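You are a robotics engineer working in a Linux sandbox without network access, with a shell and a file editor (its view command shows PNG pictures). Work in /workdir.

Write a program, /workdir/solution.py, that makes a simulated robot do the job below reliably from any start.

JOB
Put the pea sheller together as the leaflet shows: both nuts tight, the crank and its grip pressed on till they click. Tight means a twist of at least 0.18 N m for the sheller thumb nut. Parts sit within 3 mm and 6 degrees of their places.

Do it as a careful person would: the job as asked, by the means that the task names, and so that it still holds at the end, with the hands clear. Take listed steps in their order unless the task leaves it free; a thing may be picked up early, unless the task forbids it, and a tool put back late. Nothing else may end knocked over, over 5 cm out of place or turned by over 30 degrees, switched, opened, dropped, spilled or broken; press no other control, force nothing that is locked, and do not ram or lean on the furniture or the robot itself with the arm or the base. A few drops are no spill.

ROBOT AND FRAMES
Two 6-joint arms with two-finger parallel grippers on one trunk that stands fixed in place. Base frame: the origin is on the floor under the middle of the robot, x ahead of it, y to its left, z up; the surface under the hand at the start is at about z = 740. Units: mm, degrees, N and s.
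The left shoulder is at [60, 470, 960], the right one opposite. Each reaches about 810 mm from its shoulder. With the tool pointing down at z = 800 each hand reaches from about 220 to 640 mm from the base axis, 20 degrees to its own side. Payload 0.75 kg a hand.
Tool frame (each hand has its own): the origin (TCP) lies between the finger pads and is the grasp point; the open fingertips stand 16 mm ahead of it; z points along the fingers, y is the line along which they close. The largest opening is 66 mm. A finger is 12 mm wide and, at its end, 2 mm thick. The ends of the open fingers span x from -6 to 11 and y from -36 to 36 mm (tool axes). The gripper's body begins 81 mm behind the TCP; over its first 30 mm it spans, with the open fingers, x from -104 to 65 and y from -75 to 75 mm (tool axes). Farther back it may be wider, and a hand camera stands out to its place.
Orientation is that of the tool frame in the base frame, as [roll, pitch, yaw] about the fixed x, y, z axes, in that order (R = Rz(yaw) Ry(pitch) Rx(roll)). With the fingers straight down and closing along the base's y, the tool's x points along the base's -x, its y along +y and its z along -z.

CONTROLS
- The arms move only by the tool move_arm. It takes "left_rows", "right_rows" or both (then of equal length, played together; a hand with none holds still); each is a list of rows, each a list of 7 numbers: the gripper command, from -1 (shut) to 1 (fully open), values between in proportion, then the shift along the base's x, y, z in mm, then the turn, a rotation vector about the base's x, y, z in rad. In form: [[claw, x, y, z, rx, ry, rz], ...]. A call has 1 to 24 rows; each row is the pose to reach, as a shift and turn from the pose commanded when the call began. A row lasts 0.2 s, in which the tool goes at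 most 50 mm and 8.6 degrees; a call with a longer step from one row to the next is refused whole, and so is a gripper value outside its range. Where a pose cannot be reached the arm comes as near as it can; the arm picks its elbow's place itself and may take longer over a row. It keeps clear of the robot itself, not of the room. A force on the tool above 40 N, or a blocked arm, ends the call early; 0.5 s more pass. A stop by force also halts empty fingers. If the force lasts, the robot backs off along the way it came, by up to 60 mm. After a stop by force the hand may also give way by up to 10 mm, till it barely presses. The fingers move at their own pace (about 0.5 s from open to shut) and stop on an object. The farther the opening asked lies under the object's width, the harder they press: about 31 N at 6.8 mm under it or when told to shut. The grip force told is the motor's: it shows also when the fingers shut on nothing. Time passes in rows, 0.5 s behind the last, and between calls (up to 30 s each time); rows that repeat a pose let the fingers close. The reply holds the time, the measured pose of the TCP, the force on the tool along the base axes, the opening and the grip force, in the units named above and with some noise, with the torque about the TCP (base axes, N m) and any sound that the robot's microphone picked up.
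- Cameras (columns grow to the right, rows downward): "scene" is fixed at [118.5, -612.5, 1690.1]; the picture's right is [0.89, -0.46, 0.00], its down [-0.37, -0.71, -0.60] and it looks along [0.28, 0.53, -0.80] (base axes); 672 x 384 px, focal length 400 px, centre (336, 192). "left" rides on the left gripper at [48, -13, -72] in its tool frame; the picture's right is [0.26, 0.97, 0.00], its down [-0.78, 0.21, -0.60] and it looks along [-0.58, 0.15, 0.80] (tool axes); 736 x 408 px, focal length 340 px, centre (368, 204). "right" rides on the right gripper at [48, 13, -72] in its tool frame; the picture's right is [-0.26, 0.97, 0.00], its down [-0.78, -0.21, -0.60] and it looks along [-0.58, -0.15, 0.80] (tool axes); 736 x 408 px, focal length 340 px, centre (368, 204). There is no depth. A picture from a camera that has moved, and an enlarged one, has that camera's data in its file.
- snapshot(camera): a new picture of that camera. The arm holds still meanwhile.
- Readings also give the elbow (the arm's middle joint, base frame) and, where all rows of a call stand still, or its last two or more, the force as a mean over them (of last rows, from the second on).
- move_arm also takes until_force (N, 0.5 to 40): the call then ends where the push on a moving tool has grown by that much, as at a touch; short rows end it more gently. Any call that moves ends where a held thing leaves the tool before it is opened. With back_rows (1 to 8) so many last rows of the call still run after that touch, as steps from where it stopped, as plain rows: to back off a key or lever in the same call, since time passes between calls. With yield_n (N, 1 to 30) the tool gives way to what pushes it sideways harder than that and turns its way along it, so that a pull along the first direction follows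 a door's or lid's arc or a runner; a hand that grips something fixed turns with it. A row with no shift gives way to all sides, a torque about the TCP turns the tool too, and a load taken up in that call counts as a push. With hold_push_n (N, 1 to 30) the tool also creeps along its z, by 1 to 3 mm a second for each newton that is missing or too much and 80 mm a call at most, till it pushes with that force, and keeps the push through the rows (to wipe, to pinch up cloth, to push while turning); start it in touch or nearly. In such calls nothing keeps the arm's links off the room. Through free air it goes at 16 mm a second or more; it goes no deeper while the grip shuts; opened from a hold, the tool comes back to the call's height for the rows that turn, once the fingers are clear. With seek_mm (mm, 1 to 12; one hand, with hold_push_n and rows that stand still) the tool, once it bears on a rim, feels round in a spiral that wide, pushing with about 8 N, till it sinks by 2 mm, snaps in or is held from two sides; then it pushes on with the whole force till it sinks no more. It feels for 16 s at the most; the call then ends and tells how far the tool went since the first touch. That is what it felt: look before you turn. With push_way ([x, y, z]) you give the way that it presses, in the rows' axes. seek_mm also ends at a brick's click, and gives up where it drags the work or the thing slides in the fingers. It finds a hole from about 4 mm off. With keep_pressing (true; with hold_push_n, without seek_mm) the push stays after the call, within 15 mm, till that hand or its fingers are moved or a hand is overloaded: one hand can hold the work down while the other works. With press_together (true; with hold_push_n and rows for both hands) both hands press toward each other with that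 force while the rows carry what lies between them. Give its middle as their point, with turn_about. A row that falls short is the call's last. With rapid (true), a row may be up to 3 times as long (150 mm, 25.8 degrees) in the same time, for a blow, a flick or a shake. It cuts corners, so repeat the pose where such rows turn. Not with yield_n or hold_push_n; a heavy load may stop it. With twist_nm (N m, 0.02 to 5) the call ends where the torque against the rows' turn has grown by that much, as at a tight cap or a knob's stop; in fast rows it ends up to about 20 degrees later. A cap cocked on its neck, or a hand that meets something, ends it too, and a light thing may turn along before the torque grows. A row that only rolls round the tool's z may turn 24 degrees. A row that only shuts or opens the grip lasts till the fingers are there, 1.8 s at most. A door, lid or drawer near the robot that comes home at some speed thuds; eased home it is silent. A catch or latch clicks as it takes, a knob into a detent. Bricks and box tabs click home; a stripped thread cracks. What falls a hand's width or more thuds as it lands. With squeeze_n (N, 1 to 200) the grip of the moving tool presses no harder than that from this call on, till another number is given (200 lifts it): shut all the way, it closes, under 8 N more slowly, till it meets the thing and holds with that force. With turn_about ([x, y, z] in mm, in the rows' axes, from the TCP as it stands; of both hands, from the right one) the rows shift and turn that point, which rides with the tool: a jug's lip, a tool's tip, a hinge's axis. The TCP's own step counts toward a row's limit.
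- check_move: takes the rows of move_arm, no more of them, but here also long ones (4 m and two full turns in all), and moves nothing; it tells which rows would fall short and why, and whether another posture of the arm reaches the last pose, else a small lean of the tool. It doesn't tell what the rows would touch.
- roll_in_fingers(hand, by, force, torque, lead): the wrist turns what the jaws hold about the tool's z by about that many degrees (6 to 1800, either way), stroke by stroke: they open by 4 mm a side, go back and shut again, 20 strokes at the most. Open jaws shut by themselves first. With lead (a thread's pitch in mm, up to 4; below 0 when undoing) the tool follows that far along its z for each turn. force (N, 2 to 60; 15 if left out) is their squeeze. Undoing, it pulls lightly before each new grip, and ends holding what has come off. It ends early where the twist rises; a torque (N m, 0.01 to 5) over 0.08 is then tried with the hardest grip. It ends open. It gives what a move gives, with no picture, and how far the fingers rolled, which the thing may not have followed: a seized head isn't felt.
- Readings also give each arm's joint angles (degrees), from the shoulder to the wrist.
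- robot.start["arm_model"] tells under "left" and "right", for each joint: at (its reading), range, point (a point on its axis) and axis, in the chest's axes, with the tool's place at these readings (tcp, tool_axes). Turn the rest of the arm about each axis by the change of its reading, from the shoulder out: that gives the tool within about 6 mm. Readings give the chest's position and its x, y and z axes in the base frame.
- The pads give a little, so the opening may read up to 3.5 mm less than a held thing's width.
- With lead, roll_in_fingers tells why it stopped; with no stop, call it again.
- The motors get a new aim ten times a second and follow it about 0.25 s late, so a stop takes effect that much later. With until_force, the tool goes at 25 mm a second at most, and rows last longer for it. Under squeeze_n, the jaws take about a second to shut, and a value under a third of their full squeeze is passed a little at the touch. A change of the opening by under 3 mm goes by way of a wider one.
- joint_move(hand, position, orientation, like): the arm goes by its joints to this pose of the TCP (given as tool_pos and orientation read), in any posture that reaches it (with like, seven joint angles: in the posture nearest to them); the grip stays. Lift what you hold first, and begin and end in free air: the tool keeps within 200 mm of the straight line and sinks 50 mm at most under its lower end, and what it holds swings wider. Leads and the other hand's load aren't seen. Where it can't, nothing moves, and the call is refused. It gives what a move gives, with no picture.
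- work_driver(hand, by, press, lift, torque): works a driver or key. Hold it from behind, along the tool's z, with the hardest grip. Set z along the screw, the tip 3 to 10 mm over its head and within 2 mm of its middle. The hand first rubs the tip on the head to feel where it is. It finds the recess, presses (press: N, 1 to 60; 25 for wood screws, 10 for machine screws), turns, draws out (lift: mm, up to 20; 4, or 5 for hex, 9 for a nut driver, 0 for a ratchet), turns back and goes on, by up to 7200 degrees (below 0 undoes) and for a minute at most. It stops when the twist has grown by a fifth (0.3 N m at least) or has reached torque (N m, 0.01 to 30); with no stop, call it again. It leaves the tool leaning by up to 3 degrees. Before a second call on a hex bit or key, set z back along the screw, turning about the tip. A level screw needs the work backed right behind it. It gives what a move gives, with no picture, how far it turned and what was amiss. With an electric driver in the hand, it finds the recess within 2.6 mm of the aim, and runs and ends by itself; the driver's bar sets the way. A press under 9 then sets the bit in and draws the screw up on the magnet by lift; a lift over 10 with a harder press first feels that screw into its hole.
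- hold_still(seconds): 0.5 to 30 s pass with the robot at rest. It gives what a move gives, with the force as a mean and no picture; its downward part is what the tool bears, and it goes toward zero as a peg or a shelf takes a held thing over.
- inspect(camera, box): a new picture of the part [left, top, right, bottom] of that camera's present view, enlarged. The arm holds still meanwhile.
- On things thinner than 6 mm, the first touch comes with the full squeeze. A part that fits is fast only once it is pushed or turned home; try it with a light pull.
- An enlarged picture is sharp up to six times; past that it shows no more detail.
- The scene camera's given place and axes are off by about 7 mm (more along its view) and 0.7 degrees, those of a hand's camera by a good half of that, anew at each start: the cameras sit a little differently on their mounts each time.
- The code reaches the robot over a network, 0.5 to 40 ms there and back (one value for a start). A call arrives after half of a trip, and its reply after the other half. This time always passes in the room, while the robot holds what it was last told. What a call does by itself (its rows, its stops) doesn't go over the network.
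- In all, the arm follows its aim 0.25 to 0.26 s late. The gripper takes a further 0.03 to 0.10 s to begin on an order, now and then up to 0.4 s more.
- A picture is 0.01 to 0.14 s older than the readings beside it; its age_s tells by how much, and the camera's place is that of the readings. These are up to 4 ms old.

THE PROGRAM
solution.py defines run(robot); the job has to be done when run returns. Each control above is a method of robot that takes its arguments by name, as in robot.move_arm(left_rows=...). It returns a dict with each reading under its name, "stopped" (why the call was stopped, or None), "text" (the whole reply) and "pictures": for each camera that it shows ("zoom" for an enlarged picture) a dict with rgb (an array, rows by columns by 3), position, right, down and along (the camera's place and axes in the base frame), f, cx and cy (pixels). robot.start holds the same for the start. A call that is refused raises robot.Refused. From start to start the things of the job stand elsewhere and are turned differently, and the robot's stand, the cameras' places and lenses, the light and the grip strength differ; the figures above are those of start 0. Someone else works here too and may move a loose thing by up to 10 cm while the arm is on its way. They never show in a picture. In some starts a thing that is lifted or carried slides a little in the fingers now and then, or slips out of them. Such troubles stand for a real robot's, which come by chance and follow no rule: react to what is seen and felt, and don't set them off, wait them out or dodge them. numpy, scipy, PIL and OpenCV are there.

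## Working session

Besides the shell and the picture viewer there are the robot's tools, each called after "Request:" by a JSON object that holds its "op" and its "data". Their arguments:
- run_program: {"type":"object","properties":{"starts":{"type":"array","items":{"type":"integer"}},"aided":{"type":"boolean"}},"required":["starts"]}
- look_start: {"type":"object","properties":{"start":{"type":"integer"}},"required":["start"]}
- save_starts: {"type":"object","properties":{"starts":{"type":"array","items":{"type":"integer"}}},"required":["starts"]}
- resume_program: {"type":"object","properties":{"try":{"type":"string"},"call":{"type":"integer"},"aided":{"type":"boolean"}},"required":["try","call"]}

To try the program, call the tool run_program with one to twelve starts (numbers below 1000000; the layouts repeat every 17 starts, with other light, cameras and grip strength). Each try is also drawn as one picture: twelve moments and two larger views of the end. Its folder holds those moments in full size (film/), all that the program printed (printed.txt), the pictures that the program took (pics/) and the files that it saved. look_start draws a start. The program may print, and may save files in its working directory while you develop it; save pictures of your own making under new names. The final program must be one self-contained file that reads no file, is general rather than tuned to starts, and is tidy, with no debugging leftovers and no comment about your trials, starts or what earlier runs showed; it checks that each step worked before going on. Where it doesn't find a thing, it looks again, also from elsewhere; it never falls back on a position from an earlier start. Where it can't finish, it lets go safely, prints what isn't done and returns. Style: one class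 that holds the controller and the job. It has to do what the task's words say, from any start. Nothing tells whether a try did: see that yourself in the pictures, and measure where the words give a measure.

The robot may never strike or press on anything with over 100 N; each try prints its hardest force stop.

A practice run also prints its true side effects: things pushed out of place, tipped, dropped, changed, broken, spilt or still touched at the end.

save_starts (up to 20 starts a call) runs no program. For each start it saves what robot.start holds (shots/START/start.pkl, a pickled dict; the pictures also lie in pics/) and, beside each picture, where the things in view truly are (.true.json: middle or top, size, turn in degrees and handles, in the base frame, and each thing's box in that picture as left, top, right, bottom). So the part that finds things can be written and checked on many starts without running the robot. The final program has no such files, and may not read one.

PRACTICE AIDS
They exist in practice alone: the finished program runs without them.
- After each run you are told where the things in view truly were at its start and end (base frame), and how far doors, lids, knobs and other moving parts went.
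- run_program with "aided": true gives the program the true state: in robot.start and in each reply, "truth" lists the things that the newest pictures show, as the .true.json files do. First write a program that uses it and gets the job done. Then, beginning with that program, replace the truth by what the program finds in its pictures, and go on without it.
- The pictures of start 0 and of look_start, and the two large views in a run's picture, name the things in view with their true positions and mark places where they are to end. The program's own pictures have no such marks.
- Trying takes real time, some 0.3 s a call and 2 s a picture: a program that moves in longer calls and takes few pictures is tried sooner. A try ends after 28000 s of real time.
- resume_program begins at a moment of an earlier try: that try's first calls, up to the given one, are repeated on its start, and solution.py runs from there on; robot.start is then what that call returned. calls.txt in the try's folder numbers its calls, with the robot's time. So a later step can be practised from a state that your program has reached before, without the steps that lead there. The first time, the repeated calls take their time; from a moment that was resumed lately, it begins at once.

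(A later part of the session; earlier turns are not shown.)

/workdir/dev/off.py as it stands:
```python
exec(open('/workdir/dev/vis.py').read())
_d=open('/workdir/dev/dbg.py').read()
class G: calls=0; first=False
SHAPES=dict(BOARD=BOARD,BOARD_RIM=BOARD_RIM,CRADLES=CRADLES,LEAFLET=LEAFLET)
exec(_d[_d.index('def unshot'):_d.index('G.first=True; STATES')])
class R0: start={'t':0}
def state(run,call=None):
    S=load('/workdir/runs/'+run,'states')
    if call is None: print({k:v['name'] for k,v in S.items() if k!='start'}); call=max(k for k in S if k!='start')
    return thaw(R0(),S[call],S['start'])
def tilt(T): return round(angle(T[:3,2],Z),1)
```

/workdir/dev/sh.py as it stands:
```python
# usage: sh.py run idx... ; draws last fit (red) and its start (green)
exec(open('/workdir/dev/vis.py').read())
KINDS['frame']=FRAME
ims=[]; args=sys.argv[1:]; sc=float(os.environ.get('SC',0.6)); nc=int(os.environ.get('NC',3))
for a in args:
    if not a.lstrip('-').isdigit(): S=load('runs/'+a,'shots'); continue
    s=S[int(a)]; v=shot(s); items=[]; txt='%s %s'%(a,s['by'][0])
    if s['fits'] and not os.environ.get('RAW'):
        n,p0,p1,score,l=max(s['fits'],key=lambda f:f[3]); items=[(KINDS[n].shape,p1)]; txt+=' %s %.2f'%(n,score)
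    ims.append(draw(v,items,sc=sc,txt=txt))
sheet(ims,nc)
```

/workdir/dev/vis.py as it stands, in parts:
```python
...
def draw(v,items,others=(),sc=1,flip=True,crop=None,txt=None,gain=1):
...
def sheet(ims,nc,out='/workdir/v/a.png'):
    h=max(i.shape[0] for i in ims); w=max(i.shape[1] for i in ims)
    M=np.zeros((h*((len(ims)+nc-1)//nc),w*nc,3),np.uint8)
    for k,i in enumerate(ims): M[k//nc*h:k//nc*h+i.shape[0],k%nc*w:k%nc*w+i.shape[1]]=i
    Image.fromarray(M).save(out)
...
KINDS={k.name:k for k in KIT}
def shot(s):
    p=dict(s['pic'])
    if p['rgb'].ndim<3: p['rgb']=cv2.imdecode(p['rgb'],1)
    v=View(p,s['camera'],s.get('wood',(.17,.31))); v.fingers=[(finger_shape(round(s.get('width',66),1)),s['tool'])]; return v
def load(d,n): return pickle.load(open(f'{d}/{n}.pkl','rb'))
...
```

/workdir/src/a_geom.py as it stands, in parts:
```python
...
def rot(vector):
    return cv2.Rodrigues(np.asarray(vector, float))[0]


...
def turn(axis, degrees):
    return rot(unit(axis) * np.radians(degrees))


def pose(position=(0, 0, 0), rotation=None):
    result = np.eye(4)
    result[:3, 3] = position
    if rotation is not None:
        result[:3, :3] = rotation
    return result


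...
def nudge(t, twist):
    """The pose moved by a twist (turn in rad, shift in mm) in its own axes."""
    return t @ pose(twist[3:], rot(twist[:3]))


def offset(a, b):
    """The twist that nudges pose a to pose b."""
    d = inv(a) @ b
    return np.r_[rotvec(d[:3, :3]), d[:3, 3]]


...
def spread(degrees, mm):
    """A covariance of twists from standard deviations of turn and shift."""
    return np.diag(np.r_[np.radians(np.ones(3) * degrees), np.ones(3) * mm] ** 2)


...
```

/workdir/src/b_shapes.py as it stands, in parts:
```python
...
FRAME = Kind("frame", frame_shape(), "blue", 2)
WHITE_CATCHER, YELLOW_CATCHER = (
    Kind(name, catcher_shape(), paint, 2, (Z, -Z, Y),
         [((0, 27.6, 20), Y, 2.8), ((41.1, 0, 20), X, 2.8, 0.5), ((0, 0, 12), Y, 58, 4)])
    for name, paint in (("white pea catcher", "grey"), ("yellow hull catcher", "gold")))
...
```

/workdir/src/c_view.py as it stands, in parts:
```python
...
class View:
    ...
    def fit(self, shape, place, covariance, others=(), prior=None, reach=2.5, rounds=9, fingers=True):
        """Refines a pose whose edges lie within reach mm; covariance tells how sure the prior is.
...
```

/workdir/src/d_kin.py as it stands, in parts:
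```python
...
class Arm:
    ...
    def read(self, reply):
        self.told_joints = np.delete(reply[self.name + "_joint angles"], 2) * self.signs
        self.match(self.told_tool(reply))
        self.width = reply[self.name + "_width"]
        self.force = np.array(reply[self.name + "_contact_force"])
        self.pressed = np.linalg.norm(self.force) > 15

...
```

View /workdir/v/a.png

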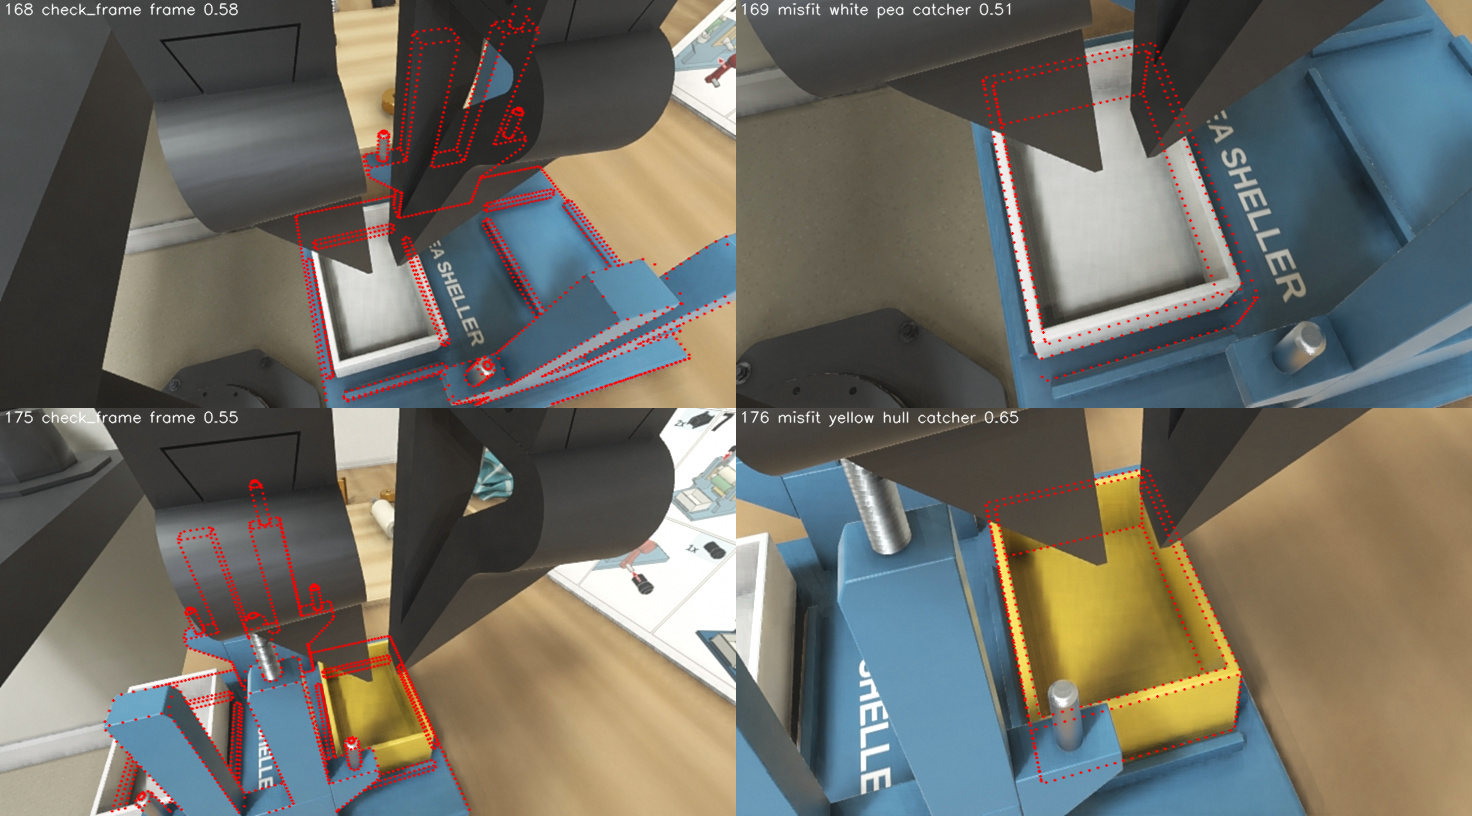

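```bash
cd /workdir && cat src/c_view.py | sed -n 1,175p; cat dev/vis.py
```

```text
# ---------------------------------------------------------------- pictures

PAINTS = [("wood", 0.05, 0.02), ("wood", -0.05, 0.01), ("grey", -0.15, -0.22), ("gold", 0.13, 0.36), ("gold", 0.03, 0.62),
          ("red", 0.63, -0.12), ("blue", -0.46, -0.45), ("green", -0.6, 0.1), ("cloth", 0.45, 0.2), ("cloth", -0.5, -0.22)]


def chroma(rgb):
    """Log ratios of red to green and of green to blue, which shadows hardly change."""
    logs = np.log(cv2.GaussianBlur(np.asarray(rgb, np.float32), (0, 0), 0.7) + 5)
    return logs[..., :2] - logs[..., 1:]


def wood_colour(rgb):
    colours = chroma(rgb)
    return np.median(colours[(colours > (0.06, 0.15)).all(2) & (np.mean(rgb, 2) > 50)], axis=0)


class Fit:
    """A fitted pose, what the picture tells about it, and what share of how much edge agreed.

    Support is the length of edge that agreed beyond what chance would give."""

    def __init__(self, place, information=None, score=0.0, length=0.0):
        self.pose, self.score, self.length, self.support = place, score, length, (score - 0.3) * length
        self.information = np.zeros((6, 6)) if information is None else information


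class View:
    """One picture with the pose of its camera; finds shapes in it by their edges."""

    def __init__(self, picture, camera, wood=(0.17, 0.31)):
        self.rgb, self.wood = np.asarray(picture["rgb"]), np.float32(wood)
        self.f, self.middle = picture["f"], np.array([picture["cx"], picture["cy"]]) - 0.5
        self.camera = camera
        self.size = np.array(self.rgb.shape[1::-1])
        self.fingers = []
        self._levels = {}

    def tone(self):
        """Log brightness and two stretched colour differences, so that shadows count for little."""
        r, g, b = np.log(self.rgb.astype(np.float32) + 12).transpose(2, 0, 1)
        return cv2.GaussianBlur(np.dstack([(r + g + b) / 3, 1.5 * (r - g), 1.5 * (g - b)]), (0, 0), 0.8)

    def labels(self):
        """For each pixel, the nearest of the PAINTS; wood looks paler where it is brightly lit."""
        u, v = (chroma(self.rgb) - self.wood).transpose(2, 0, 1)
        glare = np.clip((self.rgb[..., 0] - np.float32(190)) / 40, 0, 1.2)
        return np.argmin([(u - a + (name == "wood") * 0.04 * glare) ** 2 + (v - b + (name == "wood") * 0.1 * glare) ** 2
                          for name, a, b in PAINTS], axis=0).astype(np.uint8)

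    def painted(self, paints):
        return np.array([name in paints for name, _, _ in PAINTS])[self.labels]

    @property
    def eye(self):
        return self.camera[:3, 3]

    def project(self, points):
        p = apply(inv(self.camera), points)
        return self.middle + self.f * p[..., :2] / np.maximum(p[..., 2:], 1)

    def ray(self, pixel):
        return unit(self.camera[:3, :3] @ np.r_[(np.asarray(pixel) - self.middle) / self.f, 1])

    def on_level(self, pixel, height):
        ray = self.ray(pixel)
        return self.eye + ray * (height - self.eye[2]) / min(ray[2], -0.05)

    def depth(self, points):
        return (points - self.eye) @ self.camera[:3, 2]

    def scale(self, point):
        """Pixels to the millimetre at a point."""
        return self.f / max(self.depth(point), 20)

    def unhidden(self, points, others, fingers=True):
        seen = np.ones(len(points), bool)
        for bodies, grow in ((others, -0.15), (self.fingers if fingers else (), 0.4)):
            for shape, place in bodies:
                back = inv(place)
                seen[seen] = ~shape.hides(apply(back, self.eye), apply(back, points[seen]), grow)
        return seen

    def visible(self, shape, place, others=(), most=700, fingers=True):
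        """The edge samples of a shape that the picture should show, and the length they stand for."""
        eye = apply(inv(place), self.eye)
        points, tangents, trust = shape.edges(eye)
        pixels = self.project(apply(place, points))
        keep = np.flatnonzero(((pixels > 3) & (pixels < self.size - 4)).all(1))
        stride = 1 + len(keep) // (3 * most)
        keep = keep[::stride]
        keep = keep[~shape.hides(eye, points[keep])]
        keep = keep[self.unhidden(apply(place, points[keep]), others, fingers)]
        keep = keep[np.abs((unit(points[keep] - eye) * tangents[keep]).sum(1)) < 0.98]
        length = trust[keep].sum() * stride * shape.step
        keep = keep[::1 + len(keep) // most]
        return points[keep], tangents[keep], trust[keep], length

    def normals(self, place, points, tangents):
        pixels = self.project(apply(place, points))
        along = unit(self.project(apply(place, points + 0.1 * tangents)) - pixels)
        return pixels, np.c_[-along[:, 1], along[:, 0]]

    def jacobian(self, place, points, normals):
        """How far each edge moves across itself, in pixels, for a twist of the shape."""
        local = inv(self.camera) @ place
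        p = apply(local, points)
        pull = np.c_[normals, -(normals * p[:, :2]).sum(1) / p[:, 2]] * (self.f / p[:, 2:]) @ local[:3, :3]
        return np.c_[np.cross(points, pull), pull]

    def across(self, pixels, normals, reach, expected):
        """Distance along each normal to the likeliest edge in the picture, and its strength."""
        steps = np.arange(-reach - 2, reach + 3, dtype=np.float32)
        line = pixels[:, None] + steps[None, :, None] * normals[:, None]
        along = np.c_[normals[:, 1], -normals[:, 0]][:, None]
        tones = sum(cv2.remap(self.tone, (line + k * along).astype(np.float32), None, cv2.INTER_LINEAR,
                              borderMode=cv2.BORDER_REPLICATE) for k in (-1.5, 0, 1.5)) / 3
        slope = np.linalg.norm(tones[:, 2:] - tones[:, :-2], axis=2)
        left, mid, right = slope[:, :-2], slope[:, 1:-1], slope[:, 2:]
        strength = np.where((mid >= left) & (mid > right), mid ** 2 / (mid ** 2 + 0.09 ** 2), 0)
        best = (strength * np.exp(-0.5 * (steps[2:-2] / expected) ** 2)).argmax(1)
        row = np.arange(len(best))
        a, b, c = left[row, best], mid[row, best], right[row, best]
        fine = np.clip(0.5 * (a - c) / np.minimum(a - 2 * b + c, -1e-6), -0.5, 0.5)
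        return best - reach + fine, strength[row, best]

    def _oriented(self, level):
        """Edge strength in eight directions, in the picture shrunk level times."""
        if level not in self._levels:
            tone = cv2.resize(self.tone, None, fx=1 / level, fy=1 / level, interpolation=cv2.INTER_AREA)
            gx, gy = (cv2.Sobel(tone, cv2.CV_32F, *d) / 4 for d in ((1, 0), (0, 1)))
            xx, yy, xy = (gx * gx).sum(2), (gy * gy).sum(2), (gx * gy).sum(2)
            energy = xx + yy + 0.1 ** 2
            maps = []
            for a in np.arange(8) * np.pi / 8:
                part = np.maximum((xx - yy) * np.cos(2 * a) + 2 * xy * np.sin(2 * a), 0) / energy
                maps.append(cv2.GaussianBlur(part * part, (0, 0), 0.7))
            self._levels[level] = np.array(maps)
        return self._levels[level]

    def slide(self, shape, place, reach, others=(), most=250, fingers=True):
        """Shifts a shape across the picture, by up to reach mm, to where its edges agree best."""
        centre = apply(place, shape.centre)
        scale = self.scale(centre)
        level = int(np.clip(round(min(reach * scale / 14, shape.radius * scale / 14)), 1, 6))
        points, tangents, trust, _ = self.visible(shape, place, others, most, fingers)
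        if len(points) < 8:
            return place, 0.0
        pixels, normals = self.normals(place, points, tangents)
        maps, n = self._oriented(level), int(np.ceil(reach * scale / level))
        spots = np.round((pixels + 0.5) / level - 0.5).astype(int)
        bins = np.round(np.arctan2(normals[:, 1], normals[:, 0]) * 8 / np.pi).astype(int) % 8
        span = np.arange(-n, n + 1)
        rows = np.clip(spots[:, 1, None] + span, 0, maps.shape[1] - 1)
        columns = np.clip(spots[:, 0, None] + span, 0, maps.shape[2] - 1)
        votes = np.tensordot(trust / trust.sum(), maps[bins[:, None, None], rows[:, :, None], columns[:, None]], 1)
        votes *= 1 - 0.1 * (span[:, None] ** 2 + span ** 2) / n ** 2
        row, column = np.unravel_index(votes.argmax(), votes.shape)
        return self.moved(place, centre, level * np.array([span[column], span[row]])), float(votes.max())

    def moved(self, place, centre, pixels):
        """A pose shifted across the picture by that many pixels."""
        seen = self.eye + self.ray(self.project(centre) + pixels) * np.linalg.norm(centre - self.eye)
        return shifted(place, seen - centre)

    def outline(self, bodies, corner=(0, 0), zoom=1.0, size=None, above=-np.inf):
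        """The pixels that bodies cover with what they have above a height, in the picture or in a scaled part of it."""
        mask = np.zeros(self.size[::-1] if size is None else size, np.uint8)
        for shape, place in bodies:
            points, cuts = apply(place, shape.corners), shape.cuts
            if self.depth(points).min() < 5 or points[:, 2].min() < above:
                pieces = [clipped(piece, self.depth(piece) - 5) for piece in np.split(points, cuts)]
                pieces = [clipped(piece, piece[:, 2] - max(above, 0)) for piece in pieces]
import os; os.environ['OMP_NUM_THREADS']='1'
import pickle,sys,json,glob,time
for _f in sorted(glob.glob('/workdir/src/*.py'))[:1]: pass
exec(compile(''.join(open(f).read() for f in sorted(glob.glob('/workdir/src/*.py'))),'/workdir/solution.py','exec'))
np.set_printoptions(precision=2,suppress=True,linewidth=170)
from PIL import Image
def campose(p): return pose(p['position'],orthonormal(np.array([p['right'],p['down'],p['along']]).T))
def mkview(p): return View(p,campose(p))
def draw(v,items,others=(),sc=1,flip=True,crop=None,txt=None,gain=1):
    im=cv2.resize(np.clip(v.rgb*float(gain),0,255).astype(np.uint8),None,fx=sc,fy=sc,interpolation=cv2.INTER_CUBIC if sc>=1 else cv2.INTER_AREA).copy()
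    cols=[(255,0,0),(0,255,0),(255,255,0),(255,0,255),(0,255,255)]
    for k,(s,T) in enumerate(items):
        P,t,w,_=v.visible(s,T,[o for o in list(others)+list(items) if o[1] is not T],most=5000,fingers=False)
        for u in v.project(apply(T,P)): cv2.circle(im,tuple((((u+.5)*sc-.5)*16).astype(int)),12,cols[k%5],-1,cv2.LINE_AA,4)
    if crop is not None:
        s,T=items[0]; c=(v.project(apply(T,s.centre))*sc).astype(int); im=cv2.getRectSubPix(im,crop,(float(np.clip(c[0],crop[0]/2,max(crop[0]/2,im.shape[1]-crop[0]/2))),float(np.clip(c[1],crop[1]/2,max(crop[1]/2,im.shape[0]-crop[1]/2)))))
    if flip: im=im[::-1,::-1].copy()
    if txt: cv2.putText(im,txt,(3,14),0,0.5,(255,255,255),1,cv2.LINE_AA)
    return im
def sheet(ims,nc,out='/workdir/v/a.png'):
    h=max(i.shape[0] for i in ims); w=max(i.shape[1] for i in ims)
    M=np.zeros((h*((len(ims)+nc-1)//nc),w*nc,3),np.uint8)
    for k,i in enumerate(ims): M[k//nc*h:k//nc*h+i.shape[0],k%nc*w:k%nc*w+i.shape[1]]=i
    Image.fromarray(M).save(out)
class FakeRobot:
    def __init__(s,n): s.start=pickle.load(open(f'/workdir/shots/{n}/start.pkl','rb'))
KINDS={k.name:k for k in KIT}
def shot(s):
    p=dict(s['pic'])
    if p['rgb'].ndim<3: p['rgb']=cv2.imdecode(p['rgb'],1)
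    v=View(p,s['camera'],s.get('wood',(.17,.31))); v.fingers=[(finger_shape(round(s.get('width',66),1)),s['tool'])]; return v
def load(d,n): return pickle.load(open(f'{d}/{n}.pkl','rb'))
exec(open('/workdir/dev/truth.py').read().split('if __name__')[0])
```

```bash
cd /workdir && SC=1 NC=2 python3 dev/sh.py 034_start70 165 166 167 168; grep "   sight" runs/034_start70/o.txt | awk -F'[[ ]' '$2>280 && $2<350'
```

```text
[291 380s]   sight 0.49 559 [-0.1  0.  -0.1 -0.8 -1.2 -0.2] v 166
[308 401s]   sight 0.58 1570 [-0.  -0.1 -0.   0.3 -0.2 -0.1] v 168
[323 422s]   sight 0.74 361 [-0.   0.   0.   0.3 -0.3  0. ] v 173
[343 455s]   sight 0.55 1515 [ 0.  -0.  -0.   0.7 -0.  -0.2] v 175
```

View /workdir/v/a.png

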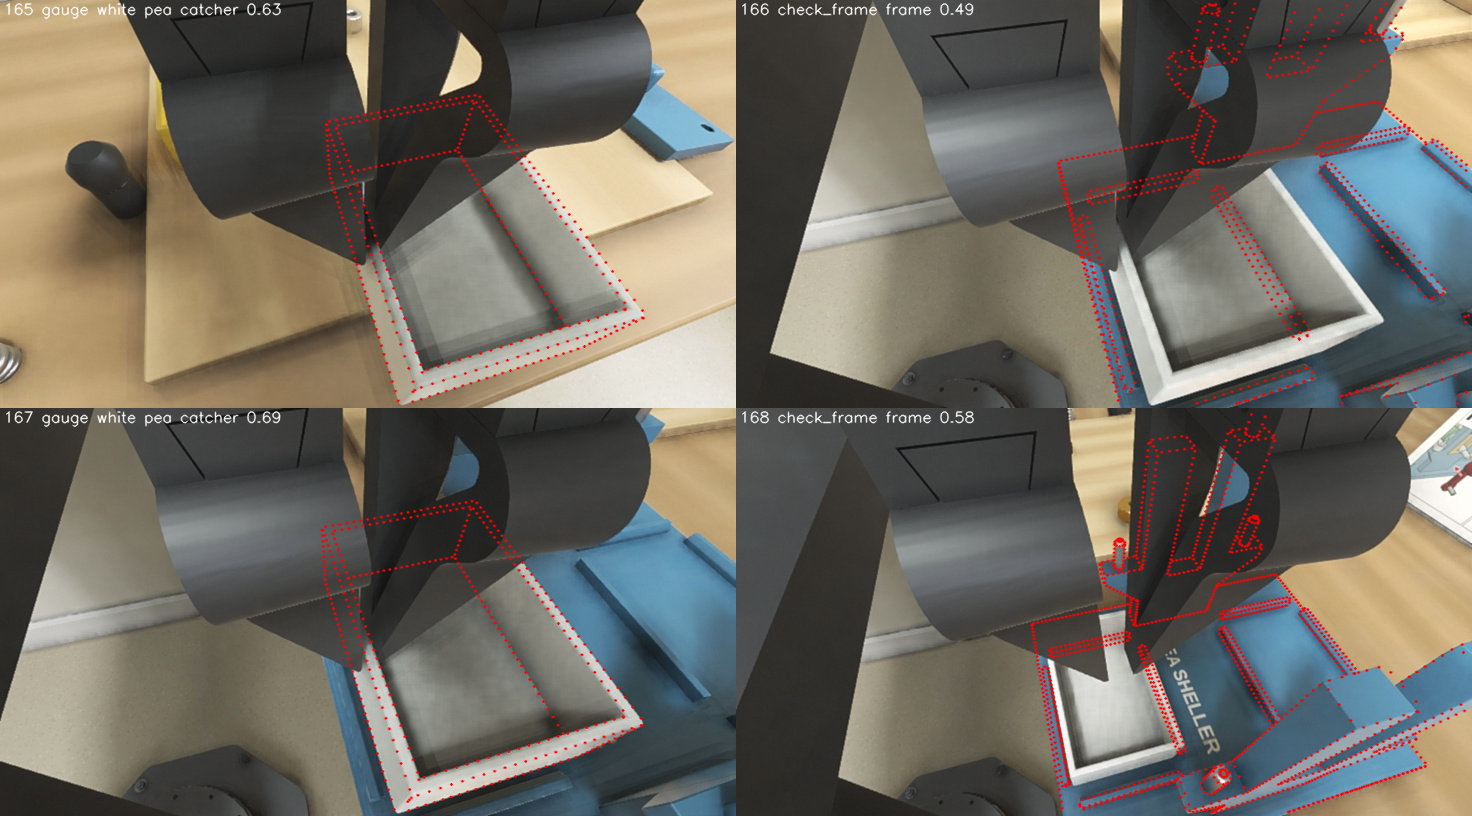

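```bash
cd /workdir && sed -n 175,265p src/c_view.py
```

```text
                pieces = [clipped(piece, piece[:, 2] - max(above, 0)) for piece in pieces]
                points, cuts = np.vstack(pieces), np.cumsum([len(piece) for piece in pieces])
            pixels = np.clip((self.project(points) - corner) * zoom * 16, -1e7, 1e7).astype(np.int32)
            for piece in filter(len, np.split(pixels, cuts)):
                cv2.fillConvexPoly(mask, cv2.convexHull(piece), 1, shift=4)
        return mask

    def covered(self, bodies, margin=2, above=-np.inf):
        """The pixels taken by the fingers and by those bodies."""
        return cv2.dilate(self.outline([*self.fingers, *bodies], above=above), np.ones((2 * margin + 1,) * 2)) > 0

    def evidence(self, paints, bodies=(), level=-np.inf):
        """1 where the picture shows those paints and -1 where it doesn't.

        It is 0 where a body may hide a part that lies at that level, or may be taken for it."""
        alike = [body for body in bodies if body[0].paint == paints[0]]
        unsure = self.covered(bodies, above=level) | self.covered(alike)
        return np.where(unsure, 0, 2 * self.painted(paints).astype(np.float32) - 1)

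    def match(self, shape, places, evidence, reach=0.0, fineness=20):
        """Shifts poses that share a centre to where their outlines suit the evidence; gives them with scores."""
        centre = apply(places[0], shape.centre)
        middle = self.project(centre)
        some = places[::1 + len(places) // 40]
        extent = max(np.abs(self.project(apply(place, shape.corners)) - middle).max() for place in some)
        zoom = min(1.0, 1.2 * fineness / extent)
        half, slack = int(1.1 * extent * zoom) + 4, int(reach * self.scale(centre) * zoom)
        warp = np.c_[zoom * np.eye(2), half + slack - zoom * middle]
        patch = cv2.warpAffine(cv2.blur(evidence, (int(1 / zoom) | 1,) * 2), warp, (2 * (half + slack) + 1,) * 2)
        result = []
        for place in places:
            inside = self.outline([(shape, place)], middle - half / zoom, zoom, (2 * half + 1,) * 2).astype(np.float32)
            around = cv2.dilate(inside, np.ones((1 + 2 * (fineness // 10),) * 2)) - inside
            scores = cv2.matchTemplate(patch, inside / max(inside.sum(), 1) - around / max(around.sum(), 1), cv2.TM_CCORR)
            _, best, _, spot = cv2.minMaxLoc(scores)
            result.append((best / 2, place, (np.array(spot) - slack) / zoom))
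        result.sort(key=lambda entry: -entry[0])
        return [(score, self.moved(place, centre, pixels)) for score, place, pixels in result[:40]]

    def blobs(self, bodies, height, amid_wood=True):
        """Patches of paint apart from the bodies, the larger first: paint, place at that height, extent in mm."""
        hidden, wood = self.covered(bodies, 3), self.painted(["wood"])
        hidden[[0, 1, -2, -1]] = hidden[:, [0, 1, -2, -1]] = True
        result = []
        for paint in ("green", "red", "blue", "gold", "grey"):
            mask = cv2.morphologyEx((self.painted([paint]) & ~hidden).astype(np.uint8), cv2.MORPH_OPEN, np.ones((3, 3)))
            _, labels, stats, middles = cv2.connectedComponentsWithStats(mask)
            for k in sorted(np.flatnonzero(stats[1:, 4] > 30) + 1, key=lambda k: -stats[k, 4]):
                point = self.on_level(middles[k], height)
                scale = self.scale(point)
                around = (cv2.dilate((labels == k).astype(np.uint8), np.ones((9, 9))) > 0) & (labels != k)
                if stats[k, 4] > 70 * scale ** 2 and (
                        not amid_wood or hidden[around].mean() < 0.4 and wood[around & ~hidden].mean() > 0.35):
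                    result.append((paint, point, max(stats[k, 2:4]) / scale))
        return result

    def shows(self, points, others=(), margin=15):
        """Which of the points lie well inside the picture with nothing in front of them."""
        pixels = self.project(points)
        return ((pixels > margin) & (pixels < self.size - margin)).all(1) & self.unhidden(points, others)

    def fit(self, shape, place, covariance, others=(), prior=None, reach=2.5, rounds=9, fingers=True):
        """Refines a pose whose edges lie within reach mm; covariance tells how sure the prior is.

        The shape may grow a little, so that an error in its size isn't taken for depth."""
        prior = place if prior is None else prior
        stiffness = np.diag(np.r_[np.zeros(6), shape.size_doubt ** -2])
        stiffness[:6, :6] = np.linalg.inv(covariance)
        scale = self.scale(apply(place, shape.centre))
        noise, growth = np.hypot(0.5, 0.12 * scale), 0.0
        widths = np.geomspace(max(reach * scale / 2, 2 * noise), 1.5 * noise, rounds)
        for k, width in enumerate(widths):
            if k % 3 == 0:
                nominal, tangents, trust, length = self.visible(shape, place, others, fingers=fingers)
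                if len(nominal) < 10:
                    return Fit(place)
            points = nominal + growth * (nominal - shape.centre)
            pixels, normals = self.normals(place, points, tangents)
            gaps, strength = self.across(pixels, normals, int(2.5 * width) + 1, 1.3 * width)
            jacobian = self.jacobian(place, points, normals)
            jacobian = np.c_[jacobian, (jacobian[:, 3:] * (nominal - shape.centre)).sum(1)]
            pull, change = np.r_[offset(place, prior), -growth], np.zeros(7)
            share = min(1.0, 40 / len(points)) / noise ** 2
            for _ in range(3):
                weights = trust * strength / (1 + ((gaps - jacobian @ change) / width) ** 2) ** 2
                information = share * (jacobian.T * weights) @ jacobian
                change = np.linalg.solve(information + stiffness, share * jacobian.T @ (weights * gaps) + stiffness @ pull)
            place, growth = nudge(place, change[:6]), growth + change[6]
        agree = strength * np.exp(-0.5 * ((gaps - jacobian @ change) / (1.5 * noise)) ** 2)
        information = information - np.outer(information[6], information[6]) / (information + stiffness)[6, 6]
        return Fit(place, information[:6, :6], float(trust @ agree / trust.sum()), length)
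```

```bash
cd /workdir && cat > dev/t_rim.py <<'EOF'
exec(open('/workdir/dev/off.py').read())
import re
runs=sorted(glob.glob('/workdir/runs/03[014]_start*'))
ims=[]
for d in runs:
    S=load(d,'shots'); ST=load(d,'states')
    for i,s in enumerate(S):
        if s['by'][0]=='misfit' and s['fits'] and 'catcher' in s['fits'][0][0]:
            name,place=s['fits'][0][:2]; v=shot(s); sh=KINDS[name].shape
            others=[(FRAME.shape,s['frame'])]
            way=np.r_[0,0,0,0,0,-1.]
            first=v.fit(sh,place,spread(2,1)+9*np.outer(way,way),others,reach=3,rounds=12)
            alts=[]
            for a,half in ((0,42.5),(90,29),(180,42.5),(270,29)):
                dr=turn(Z,a)@X
                for sft in (4,7):
                    g=place@pose(dr*sft+3*Z,rot(np.cross(dr,Z)*3/half))
                    f=v.fit(sh,g,spread((0.7,0.7,2),(2,2,0.5)),others,reach=3,rounds=12)
                    alts.append((f.support,f.score,a,offset(place,f.pose)*(57.3,57.3,57.3,1,1,1),f))
            b=max(alts,key=lambda x:x[0])
            print(d[-11:],i,name[:5],'first %.2f %4.0f'%(first.score,first.support),'alt %.2f %4.0f'%(b[1],b[0]),b[2],b[3].round(1),'<<<' if b[0]>first.support else '',flush=True)
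            if b[0]>first.support: ims.append(draw(v,[(sh,b[4].pose)],sc=0.6,txt=d[-11:]+' %d'%i))
sheet(ims,3)
EOF
python3 dev/t_rim.py
```

```text
030_start42 109 white first 0.49  109 alt 0.58  161 180 [ 0.2  1.5  0.  -3.1 -0.9  2.8] <<<
030_start42 116 yello first 0.66  184 alt 0.66  185 180 [-0.1  3.8  0.6 -3.6  1.2  2.9] <<<
030_start42 118 yello first 0.65  186 alt 0.66  194 180 [ 0.3  1.9  0.7 -2.  -0.   2.8] <<<
030_start43 196 white first 0.65  186 alt 0.53  129 0 [-0.8 -3.7  0.2  3.   0.6  3.3] 
030_start43 211 yello first 0.68  140 alt 0.66  142 0 [-0.1 -3.8 -0.5  3.2  1.1  2.8] <<<
030_start44 169 white first 0.63  177 alt 0.72  233 180 [-0.1  0.4  0.1 -1.1 -1.1  2.6] <<<
030_start44 201 yello first 0.81  299 alt 0.60  177 0 [ 0.2 -2.3  0.3  7.2  0.4  2.7] 
030_start45 134 white first 0.53  149 alt 0.56  176 0 [ 0.7 -1.9 -0.4  1.4  1.   2.6] <<<
030_start45 147 yello first 0.79  257 alt 0.55  132 0 [-0.1 -2.9 -0.1  2.5  0.9  3.3] 
030_start47 153 white first 0.69  221 alt 0.56  143 180 [ 0.4  3.2  0.1 -2.5  0.5  2.7] 
030_start47 180 yello first 0.42   58 alt 0.54  119 90 [ 2.9  0.4 -0.   0.3  2.4  2.6] <<<
030_start47 182 yello first 0.51  102 alt 0.61  193 180 [-0.4  2.6 -0.2 -2.6  1.6  3. ] <<<
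030_start48 159 white first 0.65  210 alt 0.53  137 270 [-4.2 -0.9 -0.4 -0.8 -3.   2.6] 
030_start48 166 yello first 0.76  258 alt 0.61  186 270 [-6.4  0.1  0.   0.6 -4.5  3.2] 
030_start49 146 white first 0.49  105 alt 0.53  128 0 [ 0.9 -2.9  0.1  4.   0.5  3.2] <<<
030_start49 177 yello first 0.48  102 alt 0.57  153 90 [4.  0.4 0.  1.  3.3 2.9] <<<
030_start49 179 yello first 0.57  118 alt 0.60  161 0 [ 0.5 -3.2  0.3  4.2  1.8  3.2] <<<
030_start49 181 yello first 0.44   93 alt 0.63  208 90 [ 0.9  0.3 -0.   0.6  1.2  2.8] <<<
030_start50 119 white first 0.76  266 alt 0.64  196 180 [ 0.4  3.3 -0.2 -1.7 -0.3  2.6] 
030_start50 126 yello first 0.75  264 alt 0.67  217 0 [-0.7 -0.8 -0.3  1.7 -1.3  2.9] 
030_start51 156 white first 0.72  188 alt 0.59  127 90 [ 5.5 -0.1  0.1  0.1  2.8  3.1] 
030_start51 167 yello first 0.60  160 alt 0.62  168 180 [ 0.3  3.1 -0.4 -3.2 -0.   3.1] <<<
030_start52 89 white first 0.62  147 alt 0.68  195 180 [ 0.3  0.8 -0.1 -0.7  0.3  2.5] <<<
030_start52 96 yello first 0.63  187 alt 0.68  211 0 [-0.5 -3.1 -0.   3.2 -0.2  2.9] <<<
030_start53 188 white first 0.61  204 alt 0.52  136 180 [ 0.8  3.2  0.2 -2.3  0.9  2.9] 
030_start53 195 yello first 0.62  202 alt 0.52  126 180 [ 0.6  4.1  0.1 -3.4  0.2  3. ] 
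030_start63 150 white first 0.54  147 alt 0.53  143 90 [ 4.5  0.4  0.4 -0.4  1.8  3. ] 
030_start63 161 yello first 0.74  244 alt 0.63  178 90 [ 4.1  0.2 -0.3  0.7  2.9  2.8] 
031_start54 143 white first 0.54  112 alt 0.61  146 180 [ 0.3  0.7 -0.3 -0.9  0.6  2.6] <<<
031_start54 154 yello first 0.73  181 alt 0.60  126 180 [ 0.   2.3  0.2 -2.2  0.5  2.8] 
031_start55 115 white first 0.76  288 alt 0.55  170 0 [ 0.5 -2.9 -0.4  1.4 -0.4  2.6] 
031_start55 126 yello first 0.77  266 alt 0.66  193 180 [ 0.1  3.2 -0.4 -2.   0.3  2.7] 
031_start56 123 white first 0.63  191 alt 0.61  198 0 [ 0.1 -3.  -0.7  2.2 -0.6  2.7] <<<
031_start56 134 yello first 0.77  250 alt 0.59  146 0 [-0.2 -4.  -0.2  3.9  0.6  2.6] 
031_start57 220 white first 0.42   59 alt 0.58  133 180 [ 0.4  0.6 -0.1 -2.3 -0.4  2.8] <<<
031_start57 227 yello first 0.47   75 alt 0.44   58 90 [ 3.8 -0.6  0.3 -0.2  2.9  2.5] 
031_start57 229 yello first 0.55  140 alt 0.60  186 90 [ 7.4  0.3 -0.2 -0.7  6.9  3.2] <<<
031_start58 101 white first 0.50   89 alt 0.49   82 0 [ 1.2 -3.2  0.2  2.8  1.6  2.8] 
031_start58 103 white first 0.70  219 alt 0.50  106 180 [ 2.9  1.9  0.7 -2.4  0.5  3.3] 
031_start58 110 yello first 0.73  224 alt 0.67  190 0 [-0.5 -0.4 -0.1  1.2 -1.4  2.5] 
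031_start59 163 white first 0.44   65 alt 0.61  162 180 [ 0.3  0.5  0.  -1.3  0.6  2.5] <<<
031_start59 170 yello first 0.66  172 alt 0.58  127 180 [ 0.4  3.4  0.1 -3.2  0.2  2.8] 
031_start60 206 white first 0.71  209 alt 0.51  117 0 [ 0.3 -4.8  0.1  4.   0.2  2.6] 
031_start60 227 yello first 0.70  209 alt 0.70  217 180 [ 0.2  3.1  0.3 -2.2 -0.2  3. ] <<<
031_start61 172 white first 0.50   89 alt 0.63  150 180 [-0.5  0.6  0.1 -1.1 -1.4  2.7] <<<
031_start61 189 yello first 0.82   96 alt 0.64   93 270 [-5.6 -0.   0.2 -0.5 -4.   3.5] 
031_start64 183 white first 0.68  221 alt 0.61  160 180 [ 0.4  4.1 -0.3 -2.8 -1.1  2.8] 
031_start64 195 yello first 0.27  -18 alt 0.47  116 180 [ 0.7  2.9  0.6 -2.   0.8  3.6] <<<
031_start64 197 yello first 0.47  110 alt 0.47  136 180 [-0.5  2.8 -0.2 -3.   1.   3.1] <<<
031_start65 289 white first 0.79  218 alt 0.67  178 0 [-0.1 -3.6 -0.3  1.6 -1.   2.6] 
031_start65 296 yello first 0.86  369 alt 0.66  218 0 [ 0.  -3.7  1.1  3.4  0.5  2.6] 
031_start66 136 white first 0.53  126 alt 0.59  156 0 [ 0.7 -3.   0.1  3.3  0.5  2.8] <<<
031_start66 144 yello first 0.54  149 alt 0.53  165 0 [ 0.3 -2.9  0.4  2.6  1.5  2.9] <<<
031_start68 152 white first 0.65  169 alt 0.57  126 0 [-0.4 -3.7  0.2  3.4 -1.3  2.8] 
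031_start68 163 yello first 0.68  242 alt 0.67  217 180 [-1.   3.2  0.  -2.5  0.4  2.8] 
034_start62 198 white first 0.63  179 alt 0.55  150 0 [ 0.2 -4.9 -0.   6.5 -0.3  3.4] 
034_start62 213 yello first 0.75  248 alt 0.64  187 90 [ 3.8  0.2 -0.2 -0.3  2.6  2.6] 
034_start67 129 white first 0.54  115 alt 0.49   93 180 [ 0.6  2.2 -0.1 -2.4  0.8  2.8] 
034_start67 136 yello first 0.69  150 alt 0.63  124 0 [ 0.2 -0.6 -0.3  1.8 -0.   2.8] 
034_start69 107 white first 0.71  195 alt 0.74  236 180 [-0.2  0.7 -0.3 -0.9 -0.3  2.4] <<<
034_start69 114 yello first 0.61  189 alt 0.63  182 0 [ 0.7 -3.  -0.4  2.6  1.1  2.9] 
034_start70 169 white first 0.49  114 alt 0.68  206 180 [ 0.1  3.9  0.1 -5.8 -0.6  3. ] <<<
034_start70 176 yello first 0.66  220 alt 0.59  173 0 [-0.4 -2.5 -0.1  3.1 -1.3  2.7] 
034_start72 120 white first 0.61  179 alt 0.59  188 270 [-6.4  0.1 -0.1  1.1 -3.4  2.9] <<<
034_start72 131 yello first 0.75  232 alt 0.72  216 0 [ 0.1 -0.3 -0.   1.5  1.3  2.7] 
034_start76 113 white first 0.50   88 alt 0.61  153 180 [ 0.1  3.3 -0.2 -3.5 -0.3  2.8] <<<
034_start76 120 yello first 0.62  132 alt 0.69  167 180 [ 0.3  0.8  0.  -1.2  0.4  2.3] <<<
034_start77 208 white first 0.57  140 alt 0.40   47 90 [ 6.8 -0.3 -0.   0.1  5.6  2.8] 
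034_start77 227 yello first 0.74  255 alt 0.60  179 90 [ 4.5  0.3 -1.   0.7  2.2  2.6] 
034_start78 135 white first 0.64  190 alt 0.59  158 180 [-0.1  1.9 -0.3 -1.3 -1.2  2.8] 
034_start78 142 yello first 0.80  253 alt 0.65  200 90 [ 2.  -0.2  0.   1.1  0.8  2.8] 
034_start80 117 white first 0.81  391 alt 0.54  186 90 [ 5.9  0.3 -0.1  0.   3.6  3. ] 
034_start80 128 yello first 0.76  248 alt 0.63  184 0 [-0.1 -0.8 -0.   2.   1.6  2.7] 
034_start81 202 white first 0.57  137 alt 0.57  142 180 [ 0.2  1.2 -0.7 -1.3  1.2  2.6] <<<
034_start81 213 yello first 0.83  313 alt 0.62  196 180 [ 0.2  4.8  0.4 -4.2 -0.4  2.7] 
034_start82 219 white first 0.32   15 alt 0.49  112 270 [-3.6 -0.8 -0.5  1.5 -5.9  3.1] <<<
034_start82 221 white first 0.72  282 alt 0.64  226 0 [ 0.1 -2.3 -0.1  2.7 -2.   3.1] 
034_start82 228 yello first 0.55  164 alt 0.66  237 90 [ 2.5  0.3 -0.3 -1.3  2.7  3.1] <<<
034_start83 106 white first 0.75  242 alt 0.61  170 90 [ 3.7  0.2 -0.6  0.5  2.5  2.7] 
034_start83 122 yello first 0.73  238 alt 0.60  167 90 [ 4.   0.2 -0.5  0.1  3.5  2.6] 
```

```bash
cd /workdir && cat > dev/t_c2.py <<'EOF'
exec(open('/workdir/dev/off.py').read())
S=load('runs/034_start70','shots'); ims=[]
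s=S[167]; v=shot(s); sh=WHITE_CATCHER.shape
n,p0,p1,sc,l=max(s['fits'],key=lambda f:f[3])
rng=np.random.default_rng(0); res=[]
for k in range(150):
    g=nudge(p1,np.r_[np.radians(rng.normal(0,(1,3,1))),rng.normal(0,(3,0.7,3))])
    f=v.fit(sh,g,spread((1.5,6,2),(3,0.6,3)),[],None,2.5,12); res.append(f)
res.sort(key=lambda f:-f.support)
for f in res[:40:3]: print('%.2f %.0f'%(f.score,f.support),(offset(p1,f.pose)*(57.3,57.3,57.3,1,1,1)).round(1))
ims=[draw(v,[(sh,p1)],sc=2,crop=(736,640)),draw(v,[(sh,res[0].pose)],sc=2,crop=(736,640))]
s=S[166]; v=shot(s); n,p0,p1,sc,l=max(s['fits'],key=lambda f:f[3])
oth=[(sh,s['tool']@s['hold'])]; res=[]
for k in range(60):
    g=nudge(p1,np.r_[np.radians(rng.normal(0,(.3,.3,1))),rng.normal(0,(3,3,2))])
    f=v.fit(FRAME.shape,g,spread((.5,.5,1),(3,3,3)),oth,None,2.5,12); res.append(f)
res.sort(key=lambda f:-f.support)
for f in res[:30:3]: print('frame %.2f %.0f'%(f.score,f.support),(offset(p1,f.pose)*(57.3,57.3,57.3,1,1,1)).round(1))
ims+=[draw(v,[(FRAME.shape,p1)],oth,sc=2)[-640:,-736:],draw(v,[(FRAME.shape,res[0].pose)],oth,sc=2)[-640:,-736:]]
sheet(ims,2)
EOF
python3 dev/t_c2.py
```

```text
0.69 183 [-0.  -0.  -0.  -0.   0.   0.1]
0.69 183 [ 0. -0.  0. -0.  0.  0.]
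0.69 183 [ 0.   0.  -0.  -0.   0.   0.1]
0.68 182 [ 0. -0.  0.  0.  0.  0.]
0.68 182 [ 0.  -0.   0.  -0.1  0.1  0.2]
0.68 181 [ 0.1 -0.   0.  -0.1  0.2  0.3]
0.69 180 [-0.1  0.  -0.   0.2 -0.3 -0.5]
0.69 180 [-0.1  0.  -0.   0.2 -0.3 -0.5]
0.59 133 [ 0.  -0.4  0.1 -1.8 -0.   0. ]
0.58 132 [ 0.1 -0.4  0.1 -2.1  0.3  0.6]
0.58 132 [ 0.  -0.4  0.1 -1.8  0.   0.1]
0.58 132 [ 0.  -0.4  0.1 -2.   0.2  0.4]
0.57 131 [ 4.4 -0.4  0.4  0.1  0.7  3.2]
0.57 130 [ 4.4 -0.4  0.4  0.   0.8  3.5]
frame 0.53 125 [ 0.2 -0.1  0.2  0.2  3.8 -3.5]
frame 0.52 121 [ 0.  -0.3  0.2  0.  -0.3  0.1]
frame 0.52 119 [-0.  -0.2  0.2  0.  -0.3  0.2]
frame 0.52 117 [-0.  -0.1  0.1  0.3  3.7 -3.3]
frame 0.52 116 [-0.1 -0.2  0.3  0.2  3.5 -3. ]
frame 0.51 114 [-0.3 -0.1 -0.   0.  -0.5  0.5]
frame 0.46 91 [-0.2  0.1 -0.2 -2.9  3.6 -3.1]
frame 0.43 77 [-0.5 -0.   0.1 -2.9 -0.6  0.7]
frame 0.43 74 [-0.2  0.3 -0.  -3.  -0.4  0.4]
frame 0.41 66 [ 0.1 -0.2 -0.  -2.9 -0.2  0. ]
```

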